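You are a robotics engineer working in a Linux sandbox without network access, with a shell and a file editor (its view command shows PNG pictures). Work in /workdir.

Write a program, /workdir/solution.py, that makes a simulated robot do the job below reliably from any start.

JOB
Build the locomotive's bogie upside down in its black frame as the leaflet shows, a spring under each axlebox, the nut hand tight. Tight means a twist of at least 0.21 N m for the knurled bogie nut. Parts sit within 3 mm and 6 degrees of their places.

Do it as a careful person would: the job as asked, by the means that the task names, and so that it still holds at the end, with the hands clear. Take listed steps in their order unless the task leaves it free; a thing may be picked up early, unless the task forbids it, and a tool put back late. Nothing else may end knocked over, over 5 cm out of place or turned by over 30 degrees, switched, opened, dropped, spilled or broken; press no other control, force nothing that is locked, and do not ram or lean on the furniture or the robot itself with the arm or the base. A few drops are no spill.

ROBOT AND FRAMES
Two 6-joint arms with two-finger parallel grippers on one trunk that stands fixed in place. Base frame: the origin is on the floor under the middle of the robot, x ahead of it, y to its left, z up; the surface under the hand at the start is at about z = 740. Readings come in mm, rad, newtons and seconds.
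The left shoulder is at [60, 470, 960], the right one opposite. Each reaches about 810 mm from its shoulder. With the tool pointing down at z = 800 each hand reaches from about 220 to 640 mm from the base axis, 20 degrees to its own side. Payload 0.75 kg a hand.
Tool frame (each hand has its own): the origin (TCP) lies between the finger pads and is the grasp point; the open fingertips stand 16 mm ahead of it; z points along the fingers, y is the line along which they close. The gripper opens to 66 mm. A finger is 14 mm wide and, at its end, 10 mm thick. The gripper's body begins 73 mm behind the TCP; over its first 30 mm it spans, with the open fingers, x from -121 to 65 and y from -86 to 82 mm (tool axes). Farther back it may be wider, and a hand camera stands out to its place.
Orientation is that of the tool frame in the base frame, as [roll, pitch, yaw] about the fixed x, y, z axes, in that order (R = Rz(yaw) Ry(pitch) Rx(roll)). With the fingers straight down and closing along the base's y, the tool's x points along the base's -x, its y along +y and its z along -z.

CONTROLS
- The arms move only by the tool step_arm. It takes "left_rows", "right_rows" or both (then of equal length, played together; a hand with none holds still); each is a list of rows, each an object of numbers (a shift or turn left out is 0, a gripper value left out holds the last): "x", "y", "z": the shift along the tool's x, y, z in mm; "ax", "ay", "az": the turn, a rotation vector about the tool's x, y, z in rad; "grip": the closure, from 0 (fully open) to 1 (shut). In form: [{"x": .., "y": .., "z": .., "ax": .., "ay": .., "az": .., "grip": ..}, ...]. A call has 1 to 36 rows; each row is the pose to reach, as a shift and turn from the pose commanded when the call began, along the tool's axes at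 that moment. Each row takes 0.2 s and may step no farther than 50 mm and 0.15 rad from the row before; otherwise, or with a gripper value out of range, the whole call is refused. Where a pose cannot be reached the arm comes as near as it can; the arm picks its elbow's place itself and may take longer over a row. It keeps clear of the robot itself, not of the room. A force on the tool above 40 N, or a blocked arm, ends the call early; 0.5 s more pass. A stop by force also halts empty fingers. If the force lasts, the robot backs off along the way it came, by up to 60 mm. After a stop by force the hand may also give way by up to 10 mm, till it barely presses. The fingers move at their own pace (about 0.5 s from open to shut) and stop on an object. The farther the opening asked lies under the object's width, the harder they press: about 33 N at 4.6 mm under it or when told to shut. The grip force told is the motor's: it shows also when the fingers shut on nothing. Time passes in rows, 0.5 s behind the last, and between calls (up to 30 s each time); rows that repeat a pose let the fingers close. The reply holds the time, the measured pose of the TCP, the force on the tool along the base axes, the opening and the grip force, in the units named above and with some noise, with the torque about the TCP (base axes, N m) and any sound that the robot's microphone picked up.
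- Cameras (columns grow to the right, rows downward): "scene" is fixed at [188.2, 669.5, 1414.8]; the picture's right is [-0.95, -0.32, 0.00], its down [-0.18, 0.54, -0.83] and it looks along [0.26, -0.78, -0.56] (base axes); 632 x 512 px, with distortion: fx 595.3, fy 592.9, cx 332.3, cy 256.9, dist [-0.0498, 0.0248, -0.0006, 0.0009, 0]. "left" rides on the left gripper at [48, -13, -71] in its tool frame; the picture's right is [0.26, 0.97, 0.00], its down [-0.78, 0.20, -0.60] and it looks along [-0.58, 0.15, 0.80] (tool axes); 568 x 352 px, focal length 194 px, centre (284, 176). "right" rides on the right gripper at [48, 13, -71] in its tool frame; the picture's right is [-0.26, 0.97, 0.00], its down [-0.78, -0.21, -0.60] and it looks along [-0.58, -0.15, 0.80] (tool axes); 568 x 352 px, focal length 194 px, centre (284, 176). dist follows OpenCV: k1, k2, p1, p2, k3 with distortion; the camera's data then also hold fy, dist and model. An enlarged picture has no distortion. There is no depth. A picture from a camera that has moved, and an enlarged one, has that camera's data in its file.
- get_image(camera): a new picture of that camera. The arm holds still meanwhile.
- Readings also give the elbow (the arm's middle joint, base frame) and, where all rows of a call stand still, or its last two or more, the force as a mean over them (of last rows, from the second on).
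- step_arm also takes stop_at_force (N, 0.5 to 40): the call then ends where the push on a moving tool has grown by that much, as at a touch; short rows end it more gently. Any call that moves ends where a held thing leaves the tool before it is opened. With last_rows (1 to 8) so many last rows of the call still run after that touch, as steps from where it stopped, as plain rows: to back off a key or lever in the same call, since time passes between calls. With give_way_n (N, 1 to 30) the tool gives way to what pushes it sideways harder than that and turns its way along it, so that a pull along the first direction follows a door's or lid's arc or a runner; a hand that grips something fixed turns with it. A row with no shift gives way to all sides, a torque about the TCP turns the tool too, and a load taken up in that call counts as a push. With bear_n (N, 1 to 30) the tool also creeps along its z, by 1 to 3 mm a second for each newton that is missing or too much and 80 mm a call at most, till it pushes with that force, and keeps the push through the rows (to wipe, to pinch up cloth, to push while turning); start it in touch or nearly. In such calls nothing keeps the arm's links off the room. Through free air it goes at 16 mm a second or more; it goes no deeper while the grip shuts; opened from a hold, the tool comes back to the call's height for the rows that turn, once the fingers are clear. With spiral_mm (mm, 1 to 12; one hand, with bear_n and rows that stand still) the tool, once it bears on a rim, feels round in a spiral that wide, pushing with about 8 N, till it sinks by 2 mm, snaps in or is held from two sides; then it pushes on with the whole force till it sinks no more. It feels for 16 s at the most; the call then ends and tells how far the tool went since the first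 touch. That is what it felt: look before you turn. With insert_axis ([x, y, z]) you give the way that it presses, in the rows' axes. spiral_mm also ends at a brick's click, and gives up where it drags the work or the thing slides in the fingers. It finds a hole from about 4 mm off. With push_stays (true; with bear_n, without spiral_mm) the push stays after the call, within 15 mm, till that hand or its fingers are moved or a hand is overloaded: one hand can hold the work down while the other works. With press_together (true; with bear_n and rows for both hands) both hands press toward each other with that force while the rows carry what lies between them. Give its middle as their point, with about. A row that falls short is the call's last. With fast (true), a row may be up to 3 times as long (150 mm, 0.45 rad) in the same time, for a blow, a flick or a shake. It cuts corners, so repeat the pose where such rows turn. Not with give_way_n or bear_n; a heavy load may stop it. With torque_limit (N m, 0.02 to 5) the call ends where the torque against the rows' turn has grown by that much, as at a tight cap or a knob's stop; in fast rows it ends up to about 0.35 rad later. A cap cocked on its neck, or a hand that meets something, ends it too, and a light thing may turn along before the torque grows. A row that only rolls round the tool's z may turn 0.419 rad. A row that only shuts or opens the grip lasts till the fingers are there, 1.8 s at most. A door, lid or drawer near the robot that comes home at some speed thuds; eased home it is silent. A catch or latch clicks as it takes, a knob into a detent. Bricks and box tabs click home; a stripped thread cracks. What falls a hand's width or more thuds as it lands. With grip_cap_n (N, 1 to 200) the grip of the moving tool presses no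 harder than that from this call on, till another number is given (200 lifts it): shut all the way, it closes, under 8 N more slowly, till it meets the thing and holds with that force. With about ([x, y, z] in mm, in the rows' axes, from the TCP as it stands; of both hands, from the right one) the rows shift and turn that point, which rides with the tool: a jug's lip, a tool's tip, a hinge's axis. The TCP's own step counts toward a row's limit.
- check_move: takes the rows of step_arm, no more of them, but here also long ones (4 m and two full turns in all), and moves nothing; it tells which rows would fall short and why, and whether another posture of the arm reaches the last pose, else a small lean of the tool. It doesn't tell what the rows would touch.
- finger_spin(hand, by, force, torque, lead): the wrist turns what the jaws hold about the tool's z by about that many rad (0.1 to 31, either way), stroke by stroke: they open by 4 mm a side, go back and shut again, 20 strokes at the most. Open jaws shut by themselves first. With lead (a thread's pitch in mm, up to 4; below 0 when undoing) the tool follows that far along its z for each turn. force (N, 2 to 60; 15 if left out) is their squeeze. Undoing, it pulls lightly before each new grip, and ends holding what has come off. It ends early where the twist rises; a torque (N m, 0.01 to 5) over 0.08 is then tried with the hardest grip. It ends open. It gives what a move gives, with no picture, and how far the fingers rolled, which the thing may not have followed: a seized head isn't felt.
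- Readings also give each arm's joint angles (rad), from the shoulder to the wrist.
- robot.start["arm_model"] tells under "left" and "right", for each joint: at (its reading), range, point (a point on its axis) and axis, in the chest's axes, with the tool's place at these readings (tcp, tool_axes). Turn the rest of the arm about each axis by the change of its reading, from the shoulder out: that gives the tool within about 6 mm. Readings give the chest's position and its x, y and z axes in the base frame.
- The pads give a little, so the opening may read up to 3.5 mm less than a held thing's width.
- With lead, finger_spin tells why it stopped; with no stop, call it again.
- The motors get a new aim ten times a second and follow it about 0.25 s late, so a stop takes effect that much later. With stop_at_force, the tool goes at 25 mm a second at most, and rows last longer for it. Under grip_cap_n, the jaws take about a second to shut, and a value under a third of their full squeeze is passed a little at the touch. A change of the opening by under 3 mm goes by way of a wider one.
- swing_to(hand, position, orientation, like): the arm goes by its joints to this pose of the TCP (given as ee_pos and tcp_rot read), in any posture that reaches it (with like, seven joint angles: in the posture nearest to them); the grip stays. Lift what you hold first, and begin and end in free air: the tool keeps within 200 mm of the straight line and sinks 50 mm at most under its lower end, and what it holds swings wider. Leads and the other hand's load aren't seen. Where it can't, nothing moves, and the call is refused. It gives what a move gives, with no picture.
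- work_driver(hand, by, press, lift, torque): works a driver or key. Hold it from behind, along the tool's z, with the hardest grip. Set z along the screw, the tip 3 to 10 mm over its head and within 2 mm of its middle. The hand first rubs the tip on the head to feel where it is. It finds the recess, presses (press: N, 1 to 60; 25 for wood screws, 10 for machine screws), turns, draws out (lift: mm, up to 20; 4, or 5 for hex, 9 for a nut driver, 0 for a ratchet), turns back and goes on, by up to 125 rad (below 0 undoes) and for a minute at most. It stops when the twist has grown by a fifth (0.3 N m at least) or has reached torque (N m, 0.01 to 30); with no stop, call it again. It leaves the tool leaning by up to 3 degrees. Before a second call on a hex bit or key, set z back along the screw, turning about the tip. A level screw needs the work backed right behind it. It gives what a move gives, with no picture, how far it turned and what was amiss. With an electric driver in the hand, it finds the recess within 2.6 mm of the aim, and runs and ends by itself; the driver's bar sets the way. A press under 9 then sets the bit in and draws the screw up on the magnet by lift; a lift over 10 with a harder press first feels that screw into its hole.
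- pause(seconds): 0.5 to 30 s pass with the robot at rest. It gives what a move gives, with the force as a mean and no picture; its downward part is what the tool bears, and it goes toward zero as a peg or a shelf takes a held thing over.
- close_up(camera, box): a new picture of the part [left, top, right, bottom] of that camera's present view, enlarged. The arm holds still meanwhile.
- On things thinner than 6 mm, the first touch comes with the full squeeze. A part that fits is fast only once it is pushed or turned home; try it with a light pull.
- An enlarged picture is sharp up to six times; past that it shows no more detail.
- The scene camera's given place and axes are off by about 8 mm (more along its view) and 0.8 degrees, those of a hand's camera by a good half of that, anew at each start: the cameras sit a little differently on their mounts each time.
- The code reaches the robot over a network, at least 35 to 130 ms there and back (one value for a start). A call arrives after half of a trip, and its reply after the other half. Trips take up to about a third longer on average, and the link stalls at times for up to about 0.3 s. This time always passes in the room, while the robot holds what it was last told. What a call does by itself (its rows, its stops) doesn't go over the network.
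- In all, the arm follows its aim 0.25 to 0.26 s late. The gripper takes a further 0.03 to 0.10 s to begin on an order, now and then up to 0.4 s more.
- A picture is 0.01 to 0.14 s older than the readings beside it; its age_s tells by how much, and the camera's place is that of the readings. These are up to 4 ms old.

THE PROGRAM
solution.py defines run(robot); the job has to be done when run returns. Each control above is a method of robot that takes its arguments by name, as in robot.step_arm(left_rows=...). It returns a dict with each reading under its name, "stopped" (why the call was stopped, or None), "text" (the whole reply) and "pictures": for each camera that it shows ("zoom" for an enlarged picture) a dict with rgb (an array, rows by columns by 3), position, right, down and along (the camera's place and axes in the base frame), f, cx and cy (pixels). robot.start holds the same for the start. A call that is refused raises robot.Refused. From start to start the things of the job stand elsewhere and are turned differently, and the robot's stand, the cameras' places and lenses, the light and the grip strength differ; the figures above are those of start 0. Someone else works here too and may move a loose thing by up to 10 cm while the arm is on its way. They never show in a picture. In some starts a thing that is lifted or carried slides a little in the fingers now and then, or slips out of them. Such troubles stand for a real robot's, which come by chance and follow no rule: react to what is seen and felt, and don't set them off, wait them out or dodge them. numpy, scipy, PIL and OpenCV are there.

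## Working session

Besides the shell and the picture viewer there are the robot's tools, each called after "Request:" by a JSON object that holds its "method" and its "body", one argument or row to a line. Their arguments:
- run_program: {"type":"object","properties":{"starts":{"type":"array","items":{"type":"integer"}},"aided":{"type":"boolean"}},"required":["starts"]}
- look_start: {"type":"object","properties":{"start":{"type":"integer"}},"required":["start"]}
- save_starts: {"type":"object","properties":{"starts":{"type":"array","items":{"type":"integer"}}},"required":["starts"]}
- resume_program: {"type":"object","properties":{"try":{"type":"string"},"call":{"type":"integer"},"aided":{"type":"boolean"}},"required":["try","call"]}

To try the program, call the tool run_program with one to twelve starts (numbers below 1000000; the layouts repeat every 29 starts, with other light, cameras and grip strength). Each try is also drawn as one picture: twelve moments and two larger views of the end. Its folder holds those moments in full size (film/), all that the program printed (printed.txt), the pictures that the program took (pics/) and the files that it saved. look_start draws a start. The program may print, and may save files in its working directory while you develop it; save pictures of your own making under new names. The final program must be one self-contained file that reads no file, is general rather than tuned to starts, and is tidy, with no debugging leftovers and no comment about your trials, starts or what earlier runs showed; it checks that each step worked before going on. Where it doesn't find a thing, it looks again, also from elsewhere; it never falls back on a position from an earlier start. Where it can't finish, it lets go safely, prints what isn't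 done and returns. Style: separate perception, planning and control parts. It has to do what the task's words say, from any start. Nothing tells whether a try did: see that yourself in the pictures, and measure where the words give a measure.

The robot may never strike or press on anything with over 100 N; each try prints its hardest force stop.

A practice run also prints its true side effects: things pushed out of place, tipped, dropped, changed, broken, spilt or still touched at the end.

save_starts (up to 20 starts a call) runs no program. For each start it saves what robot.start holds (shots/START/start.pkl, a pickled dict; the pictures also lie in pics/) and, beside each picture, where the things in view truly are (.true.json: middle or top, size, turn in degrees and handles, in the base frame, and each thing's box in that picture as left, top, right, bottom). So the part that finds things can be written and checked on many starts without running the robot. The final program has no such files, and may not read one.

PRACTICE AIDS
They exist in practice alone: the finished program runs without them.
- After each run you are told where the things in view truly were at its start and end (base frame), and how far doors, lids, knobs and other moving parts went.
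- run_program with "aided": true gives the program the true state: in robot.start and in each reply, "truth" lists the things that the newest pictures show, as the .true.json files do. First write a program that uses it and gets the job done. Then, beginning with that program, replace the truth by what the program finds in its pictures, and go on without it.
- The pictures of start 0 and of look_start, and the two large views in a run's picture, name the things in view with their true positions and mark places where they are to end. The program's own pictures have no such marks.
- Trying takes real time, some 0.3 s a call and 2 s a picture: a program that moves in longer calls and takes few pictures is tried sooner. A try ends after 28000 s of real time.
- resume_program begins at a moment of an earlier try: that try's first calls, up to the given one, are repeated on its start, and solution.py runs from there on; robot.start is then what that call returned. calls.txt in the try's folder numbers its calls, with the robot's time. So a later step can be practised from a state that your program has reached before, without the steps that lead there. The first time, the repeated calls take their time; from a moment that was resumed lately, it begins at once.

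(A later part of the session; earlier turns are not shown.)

View /tmp/a.png

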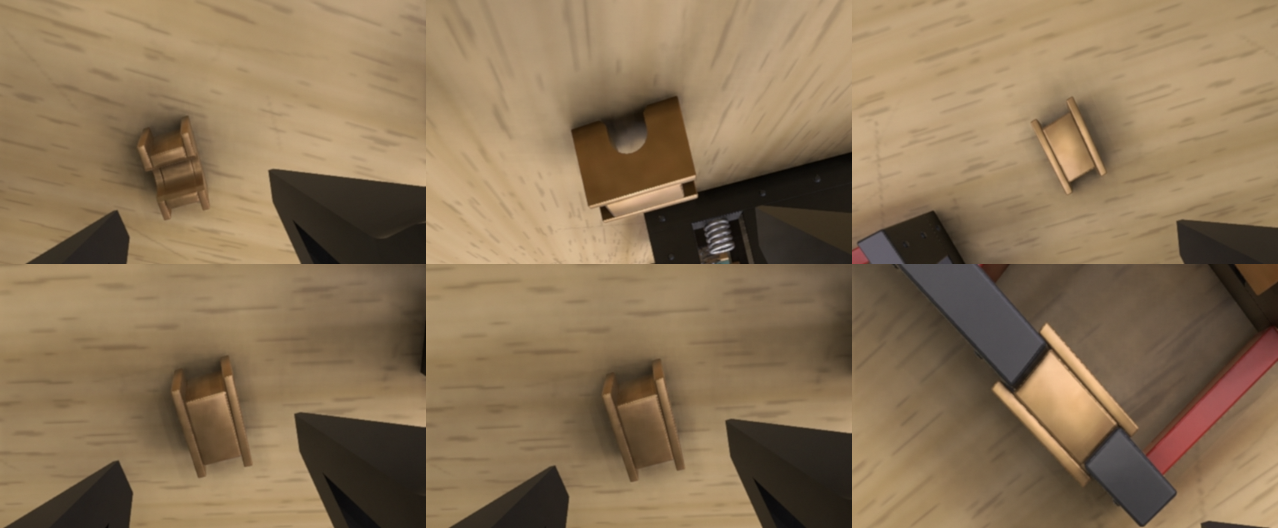

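```bash
cd /workdir; wc -l src/*.py; cat src/d_scene.py
```

```text
   239 src/a_geom.py
   190 src/b_shapes.py
   236 src/c_vision.py
   100 src/d_calib.py
   361 src/d_scene.py
   194 src/d_stock.py
   179 src/d_stray.py
   104 src/e_kin.py
   220 src/f_room.py
   575 src/f_task.py
   272 src/g_arm.py
   289 src/h_eyes.py
   525 src/i_job.py
  3484 total

# ======================================================================================
# Perception: the table, and the parts on it
# ======================================================================================

GRID_LOW, CELL = vec(120.0, -760.0), 2.0
GRID = np.dstack(np.meshgrid(np.arange(GRID_LOW[0], 940, CELL), np.arange(GRID_LOW[1], 640, CELL), indexing="ij"))


def at(grid, points):
    """The values of a map of the table under the points."""
    cells = ((np.asarray(points)[..., :2] - GRID_LOW) / CELL + 0.5).astype(np.int32)
    return grid[np.clip(cells[..., 0], 0, grid.shape[0] - 1), np.clip(cells[..., 1], 0, grid.shape[1] - 1)]


def disc(radius):
    return cv2.getStructuringElement(cv2.MORPH_ELLIPSE, (2 * round(radius) + 1,) * 2)


def patches(mask, least):
    """The connected patches of the mask that have at least so many cells: their mask and middles."""
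    _, labels, stats, middles = cv2.connectedComponentsWithStats(mask.astype(np.uint8))
    large = [index for index in np.argsort(-stats[:, cv2.CC_STAT_AREA])
             if index and stats[index, cv2.CC_STAT_AREA] >= least]
    return np.isin(labels, large), middles[large]


def closed(mask, radius):
    return cv2.morphologyEx(mask.astype(np.uint8), cv2.MORPH_CLOSE, disc(radius)) > 0


def silhouettes(view, bodies, margin=0):
    """The pixels that the bodies (shape, pose) cover, widened by margin pixels."""
    mask = np.zeros(view.rgb.shape[:2], np.uint8)
    for shape, place in bodies:
        for hull in shape.hulls:
            points = apply(place, hull)
            points = points[view.local(points)[:, 2] > 1]
            if len(points) > 2:
                cv2.fillConvexPoly(mask, cv2.convexHull(view.project(points).round().astype(np.int32)), 1)
    return cv2.dilate(mask, disc(margin)) > 0


def own_fingers(view):
    return [(fingers(round(view.gap)), view.tool)]


HOLDERS = {WASHER: (WASHER_REST, 4.0), KEEP_PLATE: (KEEP_PLATE_REST, 30.0)}


class Ground:
    """The table top as many wide views show it: the board, bare wood, and what stands about."""

    LEAFLET_SLOPE, LEAFLET_TOP, OTHER_PARTS_TOP, CLOTH_TOP = 2.1, 280.0, 122.0, 78.0
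    NEXT_BENCH, NEXT_KIT = 52.0, 160.0

    def __init__(self, board, views, parts=()):
        self.board = board
        outside = self.beyond_board(GRID)
        red, green, blue = np.moveaxis(self.mosaic(views, [part.body for part in parts]), -1, 0)
        wood = patches((red - blue > 0.4) & (red - green > 0.15) & (green > -0.15), 3000 / CELL ** 2)[0]
        table = cv2.morphologyEx(wood.astype(np.uint8), cv2.MORPH_CLOSE, np.ones((1, round(400 / CELL) + 1)))
        paper = patches((blue > 0.35) & (red - blue < 0.45) & (outside > 12), 12000 / CELL ** 2)[0]
        depth = np.cumsum(np.maximum.accumulate(closed(paper, 14 / CELL), 0), 0) * CELL
        self.clutter = np.minimum(self.LEAFLET_SLOPE * depth + 10, self.LEAFLET_TOP) * (depth > 0)
        greenish = (red - green < 0.09) & (green > -0.3) & (outside > 30) & (depth == 0)
        cloth = closed(patches(greenish & (green - blue > 0.15), 4000 / CELL ** 2)[0], 20 / CELL)
        mat = patches(greenish & (np.abs(green - blue) < 0.1) & ~cloth, 400 / CELL ** 2)[0]
        other_board = np.zeros(mat.shape, np.uint8)
        for outline in cv2.findContours(closed(mat, 25 / CELL).astype(np.uint8), cv2.RETR_EXTERNAL, cv2.CHAIN_APPROX_NONE)[0]:
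            if cv2.contourArea(outline) > 8000 / CELL ** 2:
                cv2.fillConvexPoly(other_board, cv2.boxPoints(cv2.minAreaRect(outline)).astype(np.int32), 1)
        table, leftward = np.maximum.accumulate(table, 0) > 0, (GRID - board[:2, 3]) @ board[:2, 1] - BOARD_HALF[1]
        other_kit = (cv2.erode(other_board, disc(18 / CELL)) > 0) | table & (leftward > self.NEXT_KIT)
        self.clutter = np.max([self.clutter, self.CLOTH_TOP * cloth, BOARD_HEIGHT * cv2.dilate(other_board, disc(3)),
                               self.OTHER_PARTS_TOP * other_kit], 0)
        self.canopy = cv2.dilate(np.where(self.clutter > 0, TABLE + self.clutter, 0).astype(np.float32), disc(4 / CELL))
        self.open = table & (self.clutter == 0)
        self.room = cv2.distanceTransform((self.open & (leftward < self.NEXT_BENCH)).astype(np.uint8), cv2.DIST_L2, 3) * CELL
        bare = GRID[wood & (outside > 10) & (outside < 50)][::20]
        bare = np.c_[bare, np.full(len(bare), TABLE)]
        self.wood = {side: np.median(np.vstack([view.sample(view.chroma(), view.project(bare)[None])[0][view.sees(bare)]
                                                for view in views if view.side == side]), 0)
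                     for side in {view.side for view in views}}

    def mosaic(self, views, bodies):
        """The median colour of each spot of the table, seen past the bodies, as a log ratio to the colour of the mat."""
        points = np.dstack([GRID[::2, ::2], np.full(GRID[::2, ::2].shape[:2], TABLE + 4)])
        on_mat, layers = self.beyond_board(points) < -15, []
        for view in views:
            pixels = view.project(points)
            hidden = silhouettes(view, own_fingers(view), 8) | silhouettes(view, bodies, 3)
            clear = np.pad(~hidden[2:-2, 2:-2], 2).astype(np.float32)
            seen, tone = view.sample(clear, pixels) > 0.9, view.sample(view.tone, pixels)
            if (seen & on_mat).sum() > 800:
                layers.append(np.where(seen[..., None], tone - np.median(tone[seen & on_mat], 0), np.inf))
        layers = np.sort(layers, 0)
        middle = np.take_along_axis(layers, np.isfinite(layers).sum(0, keepdims=True) // 2, 0)[0]
        return cv2.resize(np.nan_to_num(middle, posinf=-2), GRID.shape[1::-1], interpolation=cv2.INTER_NEAREST)

    def pixels_of(self, material, view):
        """Which pixels show the material, by their colour against that of the table."""
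        red, yellow = np.moveaxis(view.chroma() - self.wood[view.side], -1, 0)
        if material == "bronze":
            return (red > np.where(silhouettes(view, [(BOARD, self.board)]), -0.13, 0.035)) & (np.abs(yellow - red) < 0.16)
        return {"steel": (yellow < -0.14) & (red > -0.28) & (red < 0.1) & (view.rgb[..., 1] > 55),
                "brass": (yellow - red > 0.12) & (red > -0.2) & (yellow > 0) | (view.rgb[..., 1] > 235),
                "red": red - yellow > 0.55,
                "green": (yellow - red > 0.7) & (red < -0.4)}[material]

    def beyond_board(self, points):
        """How far outside the board's outline the points lie (below zero: on it)."""
        return (np.abs((points[..., :2] - self.board[:2, 3]) @ self.board[:2, :2]) - BOARD_HALF).max(-1)

    def level(self, points):
        return TABLE + BOARD_HEIGHT * (self.beyond_board(points) < 0)

    def downhill(self, point):
        """The outward direction of the board's nearest edge."""
        local = apply(inverse(self.board), point)[:2]
        axis = np.argmax(np.abs(local) - BOARD_HALF)
        return self.board[:3, axis] * np.sign(local[axis])

    def float_of(self, shape, place):
        """How high the shape hangs over the table and the board."""
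        points = apply(place, shape.vertices)
        return float((points[:, 2] - self.level(points)).min())

    def sunk(self, shape, place):
        """How deep the shape reaches into the board."""
        points = apply(place, shape.vertices)
        return float(np.minimum(-self.beyond_board(points), TABLE + BOARD_HEIGHT - points[:, 2]).max())

    def lay(self, kind, place, eye):
        """The pose moved along the line of sight till the part lies on its holder, the board or the table."""
        ray, points = unit(place[:3, 3] - eye), apply(place, kind.shape.vertices)

        def at_height(height):
            return shifted(place, ray * (TABLE + height - points[:, 2].min()) / min(ray[2], -0.2))

        if kind in HOLDERS:
            middle, reach = HOLDERS[kind]
            held = at_height(middle[2] + kind.shape.low[2])
            if norm((held[:3, 3] - apply(self.board, middle))[:2]) < reach:
                return held
        table, board = at_height(0), at_height(BOARD_HEIGHT)
        leaning = kind.rest_of(place)[2] > rad(14)
        if self.beyond_board(board[:3, 3]) > 1.5:
            return table
        if self.sunk(kind.shape, table) > 3 + 4 * leaning:
            return board
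        return table if leaning or place[2, 3] < board[2, 3] - 2 else board

    def wheel_set_rests(self, place, eye):
        """Where a wheel set that shows at this pose may be: on a stand, the board, the table or both."""
        ray = place[:3, 3] - eye
        level = levelled(WHEEL_SET, place)
        stands = [self.board @ pose(middle, rot_y(HALF / 2)) for middle in WHEEL_SET_RESTS]
        return [stand for stand in stands if norm((stand - place)[:3, 3]) < 35 and abs(stand[:3, 2] @ place[:3, 2]) > 0.95] + [
            shifted(start, ray * (TABLE + height - place[2, 3]) / ray[2]) for start, height in ((level, 39), (place, 44), (level, 49))]

    def is_even(self, kind, place):
        """Whether nothing under the part could tilt it."""
        middle, radius = place[:3, 3], kind.shape.radius
        return abs(self.beyond_board(middle)) > radius + 2 and FIXTURES.distance([apply(inverse(self.board), middle)])[0] > radius


class Part:
    """One thing on the table, with its latest fit."""

    def __init__(self, kind, fit):
        self.kind, self.pose, self.score = kind, fit.pose, fit.score
        self.seat, self.misses = None, 0

    @property
    def margin(self):
        return self.score - SURE[self.kind]

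    @property
    def body(self):
        return self.kind.shape, self.pose

    @property
    def middle(self):
        return self.pose[:3, 3]

    @property
    def box(self):
        return apply(self.pose, self.kind.shape.box_corners + 6 * np.sign(self.kind.shape.box_corners))

    @property
    def surroundings(self):
        reach = 1.3 * self.kind.shape.radius + 14
        return self.middle + corners((-reach, -reach, 0), (reach, reach, 0))


LYING_FLAT, LEANING = spread((15, 15, 0.1), (0.003, 0.003, 0.3)), spread((15, 15, 0.3), 0.25)
ANY_POSE = spread((15, 15, 1), 0.25)


def levelled(kind, place):
    up = place[:3, :3] @ kind.rest_of(place)[1]
    return pose(place[:3, 3], swing(up, EZ) @ place[:3, :3])


def fit_lying(kind, place, view, ground):
    """Fit the part as lying flat, or as leaning where the ground and the picture speak for that."""
    shape = kind.shape
    if kind is WHEEL_SET:
        return max((fit_edges(shape, start, [view], ANY_POSE, (5, 4, 3, 3, 2, 2))
                    for start in ground.wheel_set_rests(place, view.eye)), key=lambda fit: fit.score)
    flat = Fit(levelled(kind, place), 0.0, 0)
    for reaches in ((5, 4), (3, 2, 2)):
        flat = fit_edges(shape, ground.lay(kind, flat.pose, view.eye), [view], LYING_FLAT, reaches)
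    flat.flat = True
    if kind is FRAME or ground.is_even(kind, flat.pose):
        return flat
    leaning = Fit(place, 0.0, 0)
    for reaches in ((5, 4), (3, 3), (2, 2)):
        leaning = fit_edges(shape, ground.lay(kind, leaning.pose, view.eye), [view], LEANING, reaches)
    return leaning if leaning.score > flat.score + 0.05 and kind.rest_of(leaning.pose)[2] > rad(4) else flat


def best_slides(shape, guesses, view, reach, count):
    """The guesses that the view bears out best, when each may be off by reach (mm)."""
    pixels = reach * view.scale_at(guesses[0][:3, 3])
    slid = [slide_search(shape, guess, view, pixels, 120) for guess in guesses]
    usual = np.percentile([fit.count for fit in slid], 80) + 1
    return sorted(slid, key=lambda fit: -fit.score * min(1.0, fit.count / usual) ** 0.5)[:count]


def find_large(kind, view, ground, explained):
    """Fits of a frame, wheel set or keep plate at the unexplained patches of its colour."""
    least, height, anchors, score, count = {FRAME: (90, 18, (0 * EX, 88 * EX, -88 * EX), 0.62, 900),
                                            WHEEL_SET: (45, 45, (47 * EZ, -47 * EZ), 0.5, 550),
                                            KEEP_PLATE: (600, 22, (0 * EX,), 0.68, 700)}[kind]
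    axes = [kind.lying(kind.rests[0][0], yaw) for yaw in np.arange(0, HALF, rad(9))]
    for pixel in patches(closed(ground.pixels_of(kind.material, view) & ~explained, 1), least)[1][:8]:
        spot = view.on_level(pixel, TABLE + height)
        if at(ground.open, spot) and norm(spot - view.eye) < 520 and ground.beyond_board(spot) < 420:
            slid = best_slides(kind.shape, [pose(spot - a @ anchor, a) for a in axes for anchor in anchors], view, 25, 2)
            fit = max((fit_lying(kind, guess.pose, view, ground) for guess in slid), key=lambda fit: fit.score)
            if fit.score > score and fit.count > count:
                yield fit


def spots_of(kind, view, ground, explained):
    """Places on the table where the view shows an island of the kind's material, of about its size."""
    scale = view.scale_at(view.on_level(view.size / 2, TABLE))
    mask, size = ground.pixels_of(kind.material, view), 0.42 * kind.shape.radius * scale
    expanse = patches(mask, 12 * (kind.shape.radius * scale) ** 2)[0] if kind.material == "steel" else np.zeros_like(mask)
    mask = (mask & ~explained).astype(np.float32)
    density = cv2.GaussianBlur(mask * ~expanse, (0, 0), size) - 1.3 * cv2.blur(mask, (round(11 * size),) * 2)
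    spots = []
    while density.max() > 0.2:
        v, u = np.unravel_index(density.argmax(), density.shape)
        cv2.circle(density, (int(u), int(v)), round(3 * size), 0, -1)
        spot = view.on_level(vec(u, v), TABLE + 14)
        if at(ground.open, spot) and ground.beyond_board(spot) < 380:
            spots.append(spot)
    return spots


def ribbing(place, view):
    """How much of the shading along a spring at this pose is that of its coils, from 0 to 1."""
    eye = apply(inverse(place), view.eye)
    around, along = np.meshgrid(math.atan2(eye[1], eye[0]) + np.linspace(-0.9, 0.9, 13), np.linspace(-1.5, 1.5, 36))
    points = np.dstack([5.5 * np.cos(around), 5.5 * np.sin(around), COIL_PITCH * along])
    tone = view.sample(view.tone, view.project(apply(place, points))).mean(2)
    tone -= tone.mean(0)
    return abs(np.mean(tone * np.exp(1j * (WHOLE * along - around)))) * math.sqrt(2 / (np.mean(tone ** 2) + 0.02 ** 2))


def climb(measure, place, sizes=(2.0, 2.0, 1.0, 1.0, 0.5)):
    """The pose near by, shifted and turned on the table, that the measure rates highest."""
    steps, best = np.diag((1.0, 1.0, 0, 0, 0, 0.06))[[0, 1, 5]], measure(place)
    for size in sizes:
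        for step in size * steps:
            for trial in (nudged(place, step), nudged(place, -step)):
                value = measure(trial)
                if value > best:
                    place, best = trial, value
                    break
    return Fit(place, best, 0)


class Scrutiny:
    """Weighs the ways in which a small part may lie near a spot, by its edges and its colour."""

    def __init__(self, kind, view, spot, ground, bodies):
        self.kind, self.spot, self.ground, self.eye = kind, spot, ground, view.eye
        size, view = kind.shape.radius, view.screened([body for body in bodies if body[0] is not RIM])
        self.coarse, self.fine = view.cut(spot, 2 * size + 8, size / 36), view.cut(spot, 2 * size + 8, size / 64)
        self.explained = silhouettes(self.fine, bodies + own_fingers(view), 1)
        self.mask = closed(ground.pixels_of(kind.material, self.fine), 0.8 * self.fine.scale_at(spot))

    def overlap(self, place):
        """How well the part's outline and the pixels of its material agree, from 0 to 1."""
        inside, scale = silhouettes(self.fine, [(self.kind.shape, place)]), self.fine.scale_at(place[:3, 3])
        apart = cv2.distanceTransform((~inside).astype(np.uint8), cv2.DIST_L2, 3) / scale
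        stray = (apart > 0.6) & (apart < 4) & self.mask & ~self.explained
        shown = inside & (self.mask | ~self.explained)
        return float((self.mask & inside).sum() / (shown.sum() + stray.sum() + 0.2 * (inside & ~shown).sum() + 1))

    def judged(self, guess):
        """The fit that starts from the guess."""
        kind, guess = self.kind, self.ground.lay(self.kind, guess, self.eye)
        if kind is SPRING and kind.rest_of(guess)[0]:
            return self.lying_spring(guess)
        fit = fit_lying(kind, fit_edges(kind.shape, guess, [self.coarse], LEANING, (4, 3)).pose, self.fine, self.ground)
        fit.score *= min(1.0, fit.count / (0.6 * len(kind.shape.outline(apply(inverse(fit.pose), self.eye))[0])))
        if kind is SPRING and abs(fit.pose[:3, 2] @ unit(self.eye - fit.pose[:3, 3])) < 0.7:
            fit.score = min(fit.score, ribbing(fit.pose, self.fine))
        fit.parts = fit.score, self.overlap(fit.pose)  # DEV
        fit.score = math.sqrt(fit.score * self.overlap(fit.pose))
        return fit

    def lying_spring(self, guess):
        """A spring on its side has a ragged outline; its coils tell more."""
        guess = self.ground.lay(SPRING, climb(self.overlap, levelled(SPRING, guess), (2.0, 2.0)).pose, self.eye)
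        guess = max((nudged(guess, yaw * np.eye(6)[5]) for yaw in np.arange(0, HALF, rad(12))), key=lambda p: ribbing(p, self.fine))
        if ribbing(guess, self.fine) < 0.3:
            return Fit(guess, 0.0, 0)
        fit = climb(lambda place: math.sqrt(ribbing(place, self.fine) * self.overlap(place)), guess)
        fit.pose, fit.flat = self.ground.lay(SPRING, fit.pose, self.eye), True
        return fit

    def guesses(self, rests, tilts):
        """The few poses in these rests, tilted over the board's edge, that the edges bear out best."""
        kind, hinge = self.kind, np.cross(EZ, self.ground.downhill(self.spot))
        places = [self.ground.lay(kind, pose(self.spot, turn(tilt * hinge) @ kind.lying(up, yaw)), self.eye)
                  for tilt in tilts for up, span in rests for yaw in np.arange(0, span + 0.01, rad(12.5))]
        count = 1 if kind is SPRING and rests[0][1] else 3
        return [slid.pose for slid in best_slides(kind.shape, places, self.coarse, 0.6 * kind.shape.radius + 3, count)]


def recognise(kind, view, spot, ground, bodies, known=None):
    """The likeliest pose of a small part near the spot.

    A pose that was known before, and the usual ways of lying, win over others that fit as well.
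    """
    def merit(fit):
        familiar = known is not None and norm(difference(aligned(kind, fit.pose, known), known)[3:]) < rad(12)
        return fit.score + 0.02 * fit.flat + 0.04 * familiar - 0.05 * (kind.rest_of(fit.pose)[0] > 1) - 0.002 * fit.pose[2, 3]

    scrutiny, size = Scrutiny(kind, view, spot, ground, bodies), kind.shape.radius
    on_edge = abs(ground.beyond_board(spot)) < size + 10
    rounds = [(kind.rests[:1], (0,))] + [(kind.rests[:1], (0.3, 0.55, 0.8))] * int(on_edge) + [(kind.rests[1:], (0,))]
    fits = [Fit(pose(spot), 0.0, 0)]
    if known is not None:
        fits += map(scrutiny.judged, (known, best_slides(kind.shape, [known], scrutiny.coarse, 0.6 * size, 1)[0].pose))
    for rests, tilts in rounds:
        if rests and not any(fit.flat and fit.score > 0.85 for fit in fits):
            fits += map(scrutiny.judged, scrutiny.guesses(rests, tilts))
    best = max(fits, key=merit)
    ray = best.pose[:3, 3] - view.eye
    for rise in (-BOARD_HEIGHT, BOARD_HEIGHT) if on_edge else ():
        other = ground.lay(kind, shifted(best.pose, ray * rise / ray[2]), view.eye)
        if abs(other[2, 3] - best.pose[2, 3]) > BOARD_HEIGHT / 2:
            return max(best, scrutiny.judged(other), key=merit)
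    return best
```

```bash
cd /workdir; cat src/c_vision.py; grep -n "def inspect" -A70 src/i_job.py
```

```text
# ======================================================================================
# Perception: pictures, and fitting a shape's edges to them
# ======================================================================================

class View:
    """One picture, with the pose of its camera (x right, y down, z ahead)."""

    def __init__(self, picture, camera):
        self.f, self.centre = picture["f"], vec(picture["cx"], picture["cy"]) - 0.5
        self.camera, self.screens = camera, []
        self.show(picture["rgb"])

    def show(self, rgb):
        self.rgb, self.size, self.maps = rgb, vec(rgb.shape[1], rgb.shape[0]), None
        self.tone = cv2.GaussianBlur(np.log(rgb.astype(np.float32) + 25), (0, 0), 0.9)

    def showing(self, image, blur):
        """The same view with the edges of another, single-channel image."""
        view = copy.copy(self)
        view.tone, view.maps = cv2.GaussianBlur(np.dstack([image] * 3).astype(np.float32), (0, 0), blur), None
        return view

    def cut(self, point, half, grain):
        """The part of the view within half (mm) of the point, at no less than grain (mm) a pixel."""
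        scale = self.scale_at(point)
        low = np.clip(self.project(point) - half * scale, 0, self.size - 24).astype(int)
        high = np.clip(self.project(point) + half * scale, low + 24, self.size).astype(int)
        factor = min(1.0, 1 / (grain * scale))
        view = copy.copy(self)
        view.show(cv2.resize(self.rgb[low[1]:high[1], low[0]:high[0]], None, fx=factor, fy=factor, interpolation=cv2.INTER_AREA))
        view.f, view.centre = self.f * factor, (self.centre - low + 0.5) * factor - 0.5
        return view

    def screened(self, bodies, margin=-0.3):
        """The same view, knowing that these bodies (shape, pose) hide what lies behind them."""
        view = copy.copy(self)
        view.screens = self.screens + [(shape, place, margin) for shape, place in bodies]
        return view

    def moved(self, change):
        """The same picture as taken by a camera that is moved by the change, with all that screens it."""
        view = copy.copy(self)
        view.camera, view.tool = change @ self.camera, change @ self.tool
        view.screens = [(shape, change @ place, margin) for shape, place, margin in self.screens]
        return view

    def scale_at(self, point):
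        return self.f / max(self.local(point)[2], 20.0)

    def chroma(self):
        """Each pixel's log ratios of red to green and of green to blue."""
        return -np.diff(np.log(cv2.GaussianBlur(self.rgb.astype(np.float32), (0, 0), 1.1) + 4), axis=2)

    @property
    def eye(self):
        return self.camera[:3, 3]

    def local(self, points):
        return (np.asarray(points, float) - self.eye) @ self.camera[:3, :3]

    def project(self, points):
        local = self.local(points)
        return self.centre + self.f * local[..., :2] / np.maximum(local[..., 2:], 1.0)

    def rays(self, pixels):
        flat = (np.asarray(pixels, float) - self.centre) / self.f
        return unit(np.concatenate([flat, np.ones(flat.shape[:-1] + (1,))], -1)) @ self.camera[:3, :3].T

    def on_level(self, pixels, height):
        rays = self.rays(pixels)
        return self.eye + rays * ((height - self.eye[2]) / np.minimum(rays[..., 2:], -1e-3))

    def sees(self, points, border=3):
        """Which points lie in the picture and behind none of its screens (shape, pose, margin)."""
        pixels = self.project(points)
        seen = (self.local(points)[:, 2] > 5) & ((pixels > border) & (pixels < self.size - 1 - border)).all(1)
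        for shape, place, margin in self.screens:
            if seen.any():
                back = inverse(place)
                seen[seen] = ~shape.hides(apply(back, points[seen]), apply(back, self.eye), margin)
        return seen

    def sample(self, image, pixels):
        grid = np.asarray(pixels, np.float32)
        return cv2.remap(image, grid[..., 0], grid[..., 1], cv2.INTER_LINEAR, borderMode=cv2.BORDER_REPLICATE)

    def edges_of(self, shape, place):
        """The shape's visible edge points: in space, in the picture, and their normals there."""
        points, tangents = shape.outline(apply(inverse(place), self.eye))
        points, tangents = apply(place, points), tangents @ place[:3, :3].T
        seen = self.sees(points)
        points, tangents = points[seen], tangents[seen]
        pixels = self.project(points)
        along = self.project(points + 0.1 * tangents) - pixels
        scale = 0.1 * self.f / self.local(points)[:, 2]
        keep = np.linalg.norm(along, axis=1) > 0.3 * scale
        along = unit(along[keep])
        return points[keep], pixels[keep], np.c_[-along[:, 1], along[:, 0]]

    def contrast(self, pixels, normals, reach):
        """How strongly the picture changes across each edge point, at each offset within reach."""
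        offsets = np.arange(-reach - 2, reach + 3)
        line = pixels[:, None] + offsets[None, :, None] * normals[:, None]
        along = 1.5 * np.c_[normals[:, 1], -normals[:, 0]][:, None]
        ahead, behind = self.sample(self.tone, line + along), self.sample(self.tone, line - along)
        profile = (ahead + behind + self.sample(self.tone, line)) / 3
        across = np.linalg.norm(profile[:, 2:] - profile[:, :-2], axis=2) / 2
        lengthwise = np.linalg.norm(ahead - behind, axis=2)[:, 1:-1] / 3
        return np.maximum(across - lengthwise, 0)

    def nearest_edges(self, pixels, normals, reach):
        """For each point, the offset of the likeliest edge along its normal and its weight."""
        strength = self.contrast(pixels, normals, reach)
        before, here, after = strength[:, :-2], strength[:, 1:-1], strength[:, 2:]
        offsets = np.arange(-reach, reach + 1)
        weight = here ** 2 / (here ** 2 + EDGE_CONTRAST ** 2)
        merit = np.sqrt(here) * weight * (here >= before) * (here > after) * np.exp(-1.5 * (offsets / reach) ** 2)
        rows, best = np.arange(len(pixels)), merit.argmax(1)
        b, h, a = before[rows, best], here[rows, best], after[rows, best]
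        fine = np.clip(0.5 * (a - b) / np.maximum(2 * h - a - b, 1e-6), -0.5, 0.5)
        return offsets[best] + fine, weight[rows, best] * (merit[rows, best] > 0)

    def pixel_rates(self, points, normals):
        """How each point's pixel moves along its normal as the point moves in space."""
        local = self.local(points)
        rates = np.c_[normals, -(normals * local[:, :2]).sum(1) / local[:, 2]] * (self.f / local[:, 2:])
        return rates @ self.camera[:3, :3].T


EDGE_CONTRAST = 0.03


def spread(shift, angle):
    """The information matrix of a pose known to these deviations (each a number or three)."""
    return np.diag(1 / np.r_[np.ones(3) * shift, np.ones(3) * angle] ** 2)


class Fit:
    """A fitted pose, the share of the shape's edges that the pictures bear out, and their number."""

    def __init__(self, place, score, count, information=None):
        self.pose, self.score, self.count, self.information = place, score, count, information
        self.flat = False


def fit_edges(shape, place, views, prior, reaches=(8, 5, 3, 3, 2), expected=None):
    """Move the shape till its edges lie on those of the views; prior ties it to the expected pose."""
    expected = place if expected is None else expected
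    score, count, information = 0.0, 0, np.zeros((6, 6))
    for reach in reaches:
        rates, offsets, weights = [np.zeros((0, 6))], [np.zeros(0)], [np.zeros(0)]
        for view in views:
            points, pixels, normals = view.edges_of(shape, place)
            if len(points):
                offset, weight = view.nearest_edges(pixels, normals, reach)
                rate = view.pixel_rates(points, normals)
                rates.append(np.c_[rate, np.cross(points - place[:3, 3], rate)])
                offsets.append(offset)
                weights.append(weight)
        rates, offsets, weights = np.vstack(rates), np.concatenate(offsets), np.concatenate(weights)
        if len(offsets) < 8:
            return Fit(place, 0.0, 0, information)
        pull, step = prior @ difference(expected, place), np.zeros(6)
        for width in (0.6 * reach, 0.45 * reach, 0.35 * reach):
            robust = weights / (1 + ((offsets - rates @ step) / width) ** 2) ** 2
            weighted = rates * (robust / (1.5 * max(width, 1.0)) ** 2)[:, None]
            information = weighted.T @ rates
            step = np.linalg.solve(information + prior, weighted.T @ offsets + pull)
        place = nudged(place, step)
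        score = float(np.mean(weights * np.exp(-0.5 * ((offsets - rates @ step) / 1.2) ** 2)))
        count = len(offsets)
    return Fit(place, score, count, information)


def slide_search(shape, place, view, reach, most=300):
    """The shape slid across the view, by up to reach pixels, to where most edges bear it out."""
    points, pixels, normals = view.edges_of(shape, place)
    if len(points) < 8:
        return Fit(place, 0.0, 0)
    pick = np.linspace(0, len(points) - 1, min(most, len(points))).astype(int)
    maps = edge_maps(view)
    reach = min(int(reach), EDGE_MAP_RIM)
    total = np.zeros((2 * reach + 1, 2 * reach + 1), np.float32)
    for (u, v), index in zip(np.round(pixels[pick]).astype(int) + EDGE_MAP_RIM, map_for(normals[pick])):
        total += maps[index][v - reach:v + reach + 1, u - reach:u + reach + 1]
    v, u = np.unravel_index(total.argmax(), total.shape)
    middle = points.mean(0)
    ray = view.rays(view.project(middle) + vec(u - reach, v - reach))
    shift = view.eye + ray * norm(middle - view.eye) - middle
    return Fit(shifted(place, shift), float(total[v, u]) / len(pick), len(points))


def edge_support(shape, place, view, changes):
    """How well the view's edges bear out the shape after each of these small changes (poses in its own axes)."""
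    points, _, normals = view.edges_of(shape, place)
    if len(points) < 8:
        return np.zeros(len(changes))
    pick = np.linspace(0, len(points) - 1, min(160, len(points))).astype(int)
    maps, moved = np.array(edge_maps(view)), place @ changes
    pixels = view.project(apply(inverse(place), points[pick]) @ moved[:, :3, :3].transpose(0, 2, 1) + moved[:, None, :3, 3])
    u, v = np.moveaxis(np.clip(pixels, -9, view.size + 9).round().astype(int) + EDGE_MAP_RIM, -1, 0)
    return maps[map_for(normals[pick]), v, u].mean(1)


EDGE_MAP_RIM, EDGE_MAP_COUNT = 160, 12


def map_for(normals):
    return np.round(np.arctan2(normals[:, 1], normals[:, 0]) / math.pi * EDGE_MAP_COUNT).astype(int) % EDGE_MAP_COUNT


def edge_maps(view):
    """For each edge direction, how near each pixel is to a clear edge of that direction."""
    if view.maps is None:
        gx, gy = cv2.Sobel(view.tone, -1, 1, 0) / 8, cv2.Sobel(view.tone, -1, 0, 1) / 8
        xx, xy, yy = (cv2.GaussianBlur((a * b).sum(2), (0, 0), 0.8) for a, b in ((gx, gx), (gx, gy), (gy, gy)))
        power = np.sqrt((xx - yy) ** 2 + 4 * xy ** 2)
        weight = power / (power + (1.5 * EDGE_CONTRAST) ** 2)
        direction = 0.5 * np.arctan2(2 * xy, xx - yy)
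        view.maps = []
        for index in range(EDGE_MAP_COUNT):
            agree = weight * np.exp(-(np.sin(direction - index * math.pi / EDGE_MAP_COUNT) / 0.3) ** 2)
            agree = cv2.GaussianBlur(cv2.dilate(agree.astype(np.float32), np.ones((3, 3))), (0, 0), 1.0)
            view.maps.append(np.pad(agree, EDGE_MAP_RIM))
    return view.maps



def discount(view, bodies):
    """Rub the edges of the known bodies out of the view's edge maps."""
    maps, screened = edge_maps(view), view.screened(bodies)
    for shape, place in bodies:
        _, pixels, normals = screened.edges_of(shape, place)
        for (u, v), index in zip(pixels.round().astype(int) + EDGE_MAP_RIM, map_for(normals)):
            for near in range(index - 1, index + 2):
                cv2.circle(maps[near % EDGE_MAP_COUNT], (int(u), int(v)), 3, 0, -1)
387:    def inspect(self, arm, part, seat):
388-        """Look, from several sides if need be, whether the part sits in its seat; if not, it stays loose.
389-
390-        A wheel set that shows askew is helped home between the looks.
391-        """
392-        stock, eyes, fits = self.stock, [], []
393-        seat.part = part.seat = None
394-        arm.open_to(45)
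395-        for _ in range(4 if part.kind is WHEEL_SET else 3):
396-            if part.kind is WHEEL_SET and fits and fits[-1].score > SEATED[WHEEL_SET]:
397-                part.pose = fits[-1].pose
398-                (self.unhook if abs(part.pose[2, 2]) > math.sin(rad(5)) else self.press_home)(part)
399-                eyes, fits = [], []
400-            part.pose = stock.frame.pose @ seat.pose
401-            self.face([arm], part.middle, 150 if part.kind in SMALL else 200, without=part, shunned=eyes)
402-            if not self.sight_frame(arm):
403-                self.find_frame(arm)
404-                continue
405-            part.pose = stock.frame.pose @ seat.pose
406-            view = arm.look(part.box)
407-            fit = stock.fit_seated(part, view)
408-            off = difference(fit.pose, part.pose)
409-            log("  SEATED", part.kind.name, fit.score, fit.count, off * np.r_[1, 1, 1, 57, 57, 57], truth_near(part, self))  # DEV
410-            note_fit(view, part.kind, fit)  # DEV
411-            in_place = norm(off[:2]) < 3 and abs(off[2]) < 3.5 and abs(off[5]) < rad(6 if part.kind in SMALL else 3.5)
412-            if fit.score > SEATED[part.kind] and in_place and norm(off[3:5]) < rad(MOST_TILT[part.kind]):
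413-                seat.part, part.seat = part, seat
414-                return
415-            eyes.append(view.eye)
416-            fits.append(fit)
417-        log("  UNSEATED")  # DEV
418-        best = max(fits, key=lambda fit: fit.score, default=None)
419-        if best and best.score > SEATED[part.kind]:
420-            part.pose = best.pose
421-        else:
422-            self.lose(part)
423-
424-    # ---- the nut ----
425-
426-    def twist(self, arm, angle, step, limit):
427-        """Turn the wrist on; tells whether the twist rose to the limit."""
428-        try:
429-            arm.roll(angle, step, torque_limit=limit)
430-        except Stopped as stop:
431-            log("  stroke STOP", "torque" in str(stop), limit, arm.read[5], arm.reply[arm.side + "_torque"], arm.gap)  # DEV
432-            return "torque" in str(stop)
433-        log("  stroke", limit, arm.read[5], arm.reply[arm.side + "_torque"], arm.gap, arm.reply[arm.side + "_grip_force"])  # DEV
434-        return False
435-
436-    def grip_anew(self, move):
437-        """Open, turn the wrist back, and close on the nut where it now shows; tells whether that is far down."""
438-        arm, nut = move.arm, move.part
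439-        for _ in range(4):
440-            try:
441-                arm.open_to(max(move.release, move.width + 7))
442-                arm.roll(-STROKE - arm.read[5])
443-                fit = self.stock.fit_seated(nut, arm.look(nut.box))
444-                log("  nut", fit.score, fit.pose[:3, 3] - nut.middle, apply(inverse(self.stock.frame.pose), fit.pose[:3, 3]), truth_near(nut, self), nut_turn())  # DEV
445-                if fit.score > SEATED[NUT]:
446-                    nut.pose = pose(fit.pose[:3, 3], nut.pose[:3, :3])
447-                arm.ease(nut.middle + norm(move.grasp[:3, 3]) * EZ, aside=0.6, above=1.2)
448-                arm.open_to(0)
449-            except Stopped:
450-                continue
451-            if move.is_held():
452-                return nut.middle[2] - self.stock.frame.middle[2] < move.seat.position[2] + 3
453-        self.stock.parts.remove(nut)
454-        raise Trouble("the nut is not on its stud")
455-
456-    def screw_on(self, move):
457-        """Run the nut down with strokes of the wrist, pull it tight, and prove that with a new grip.
```

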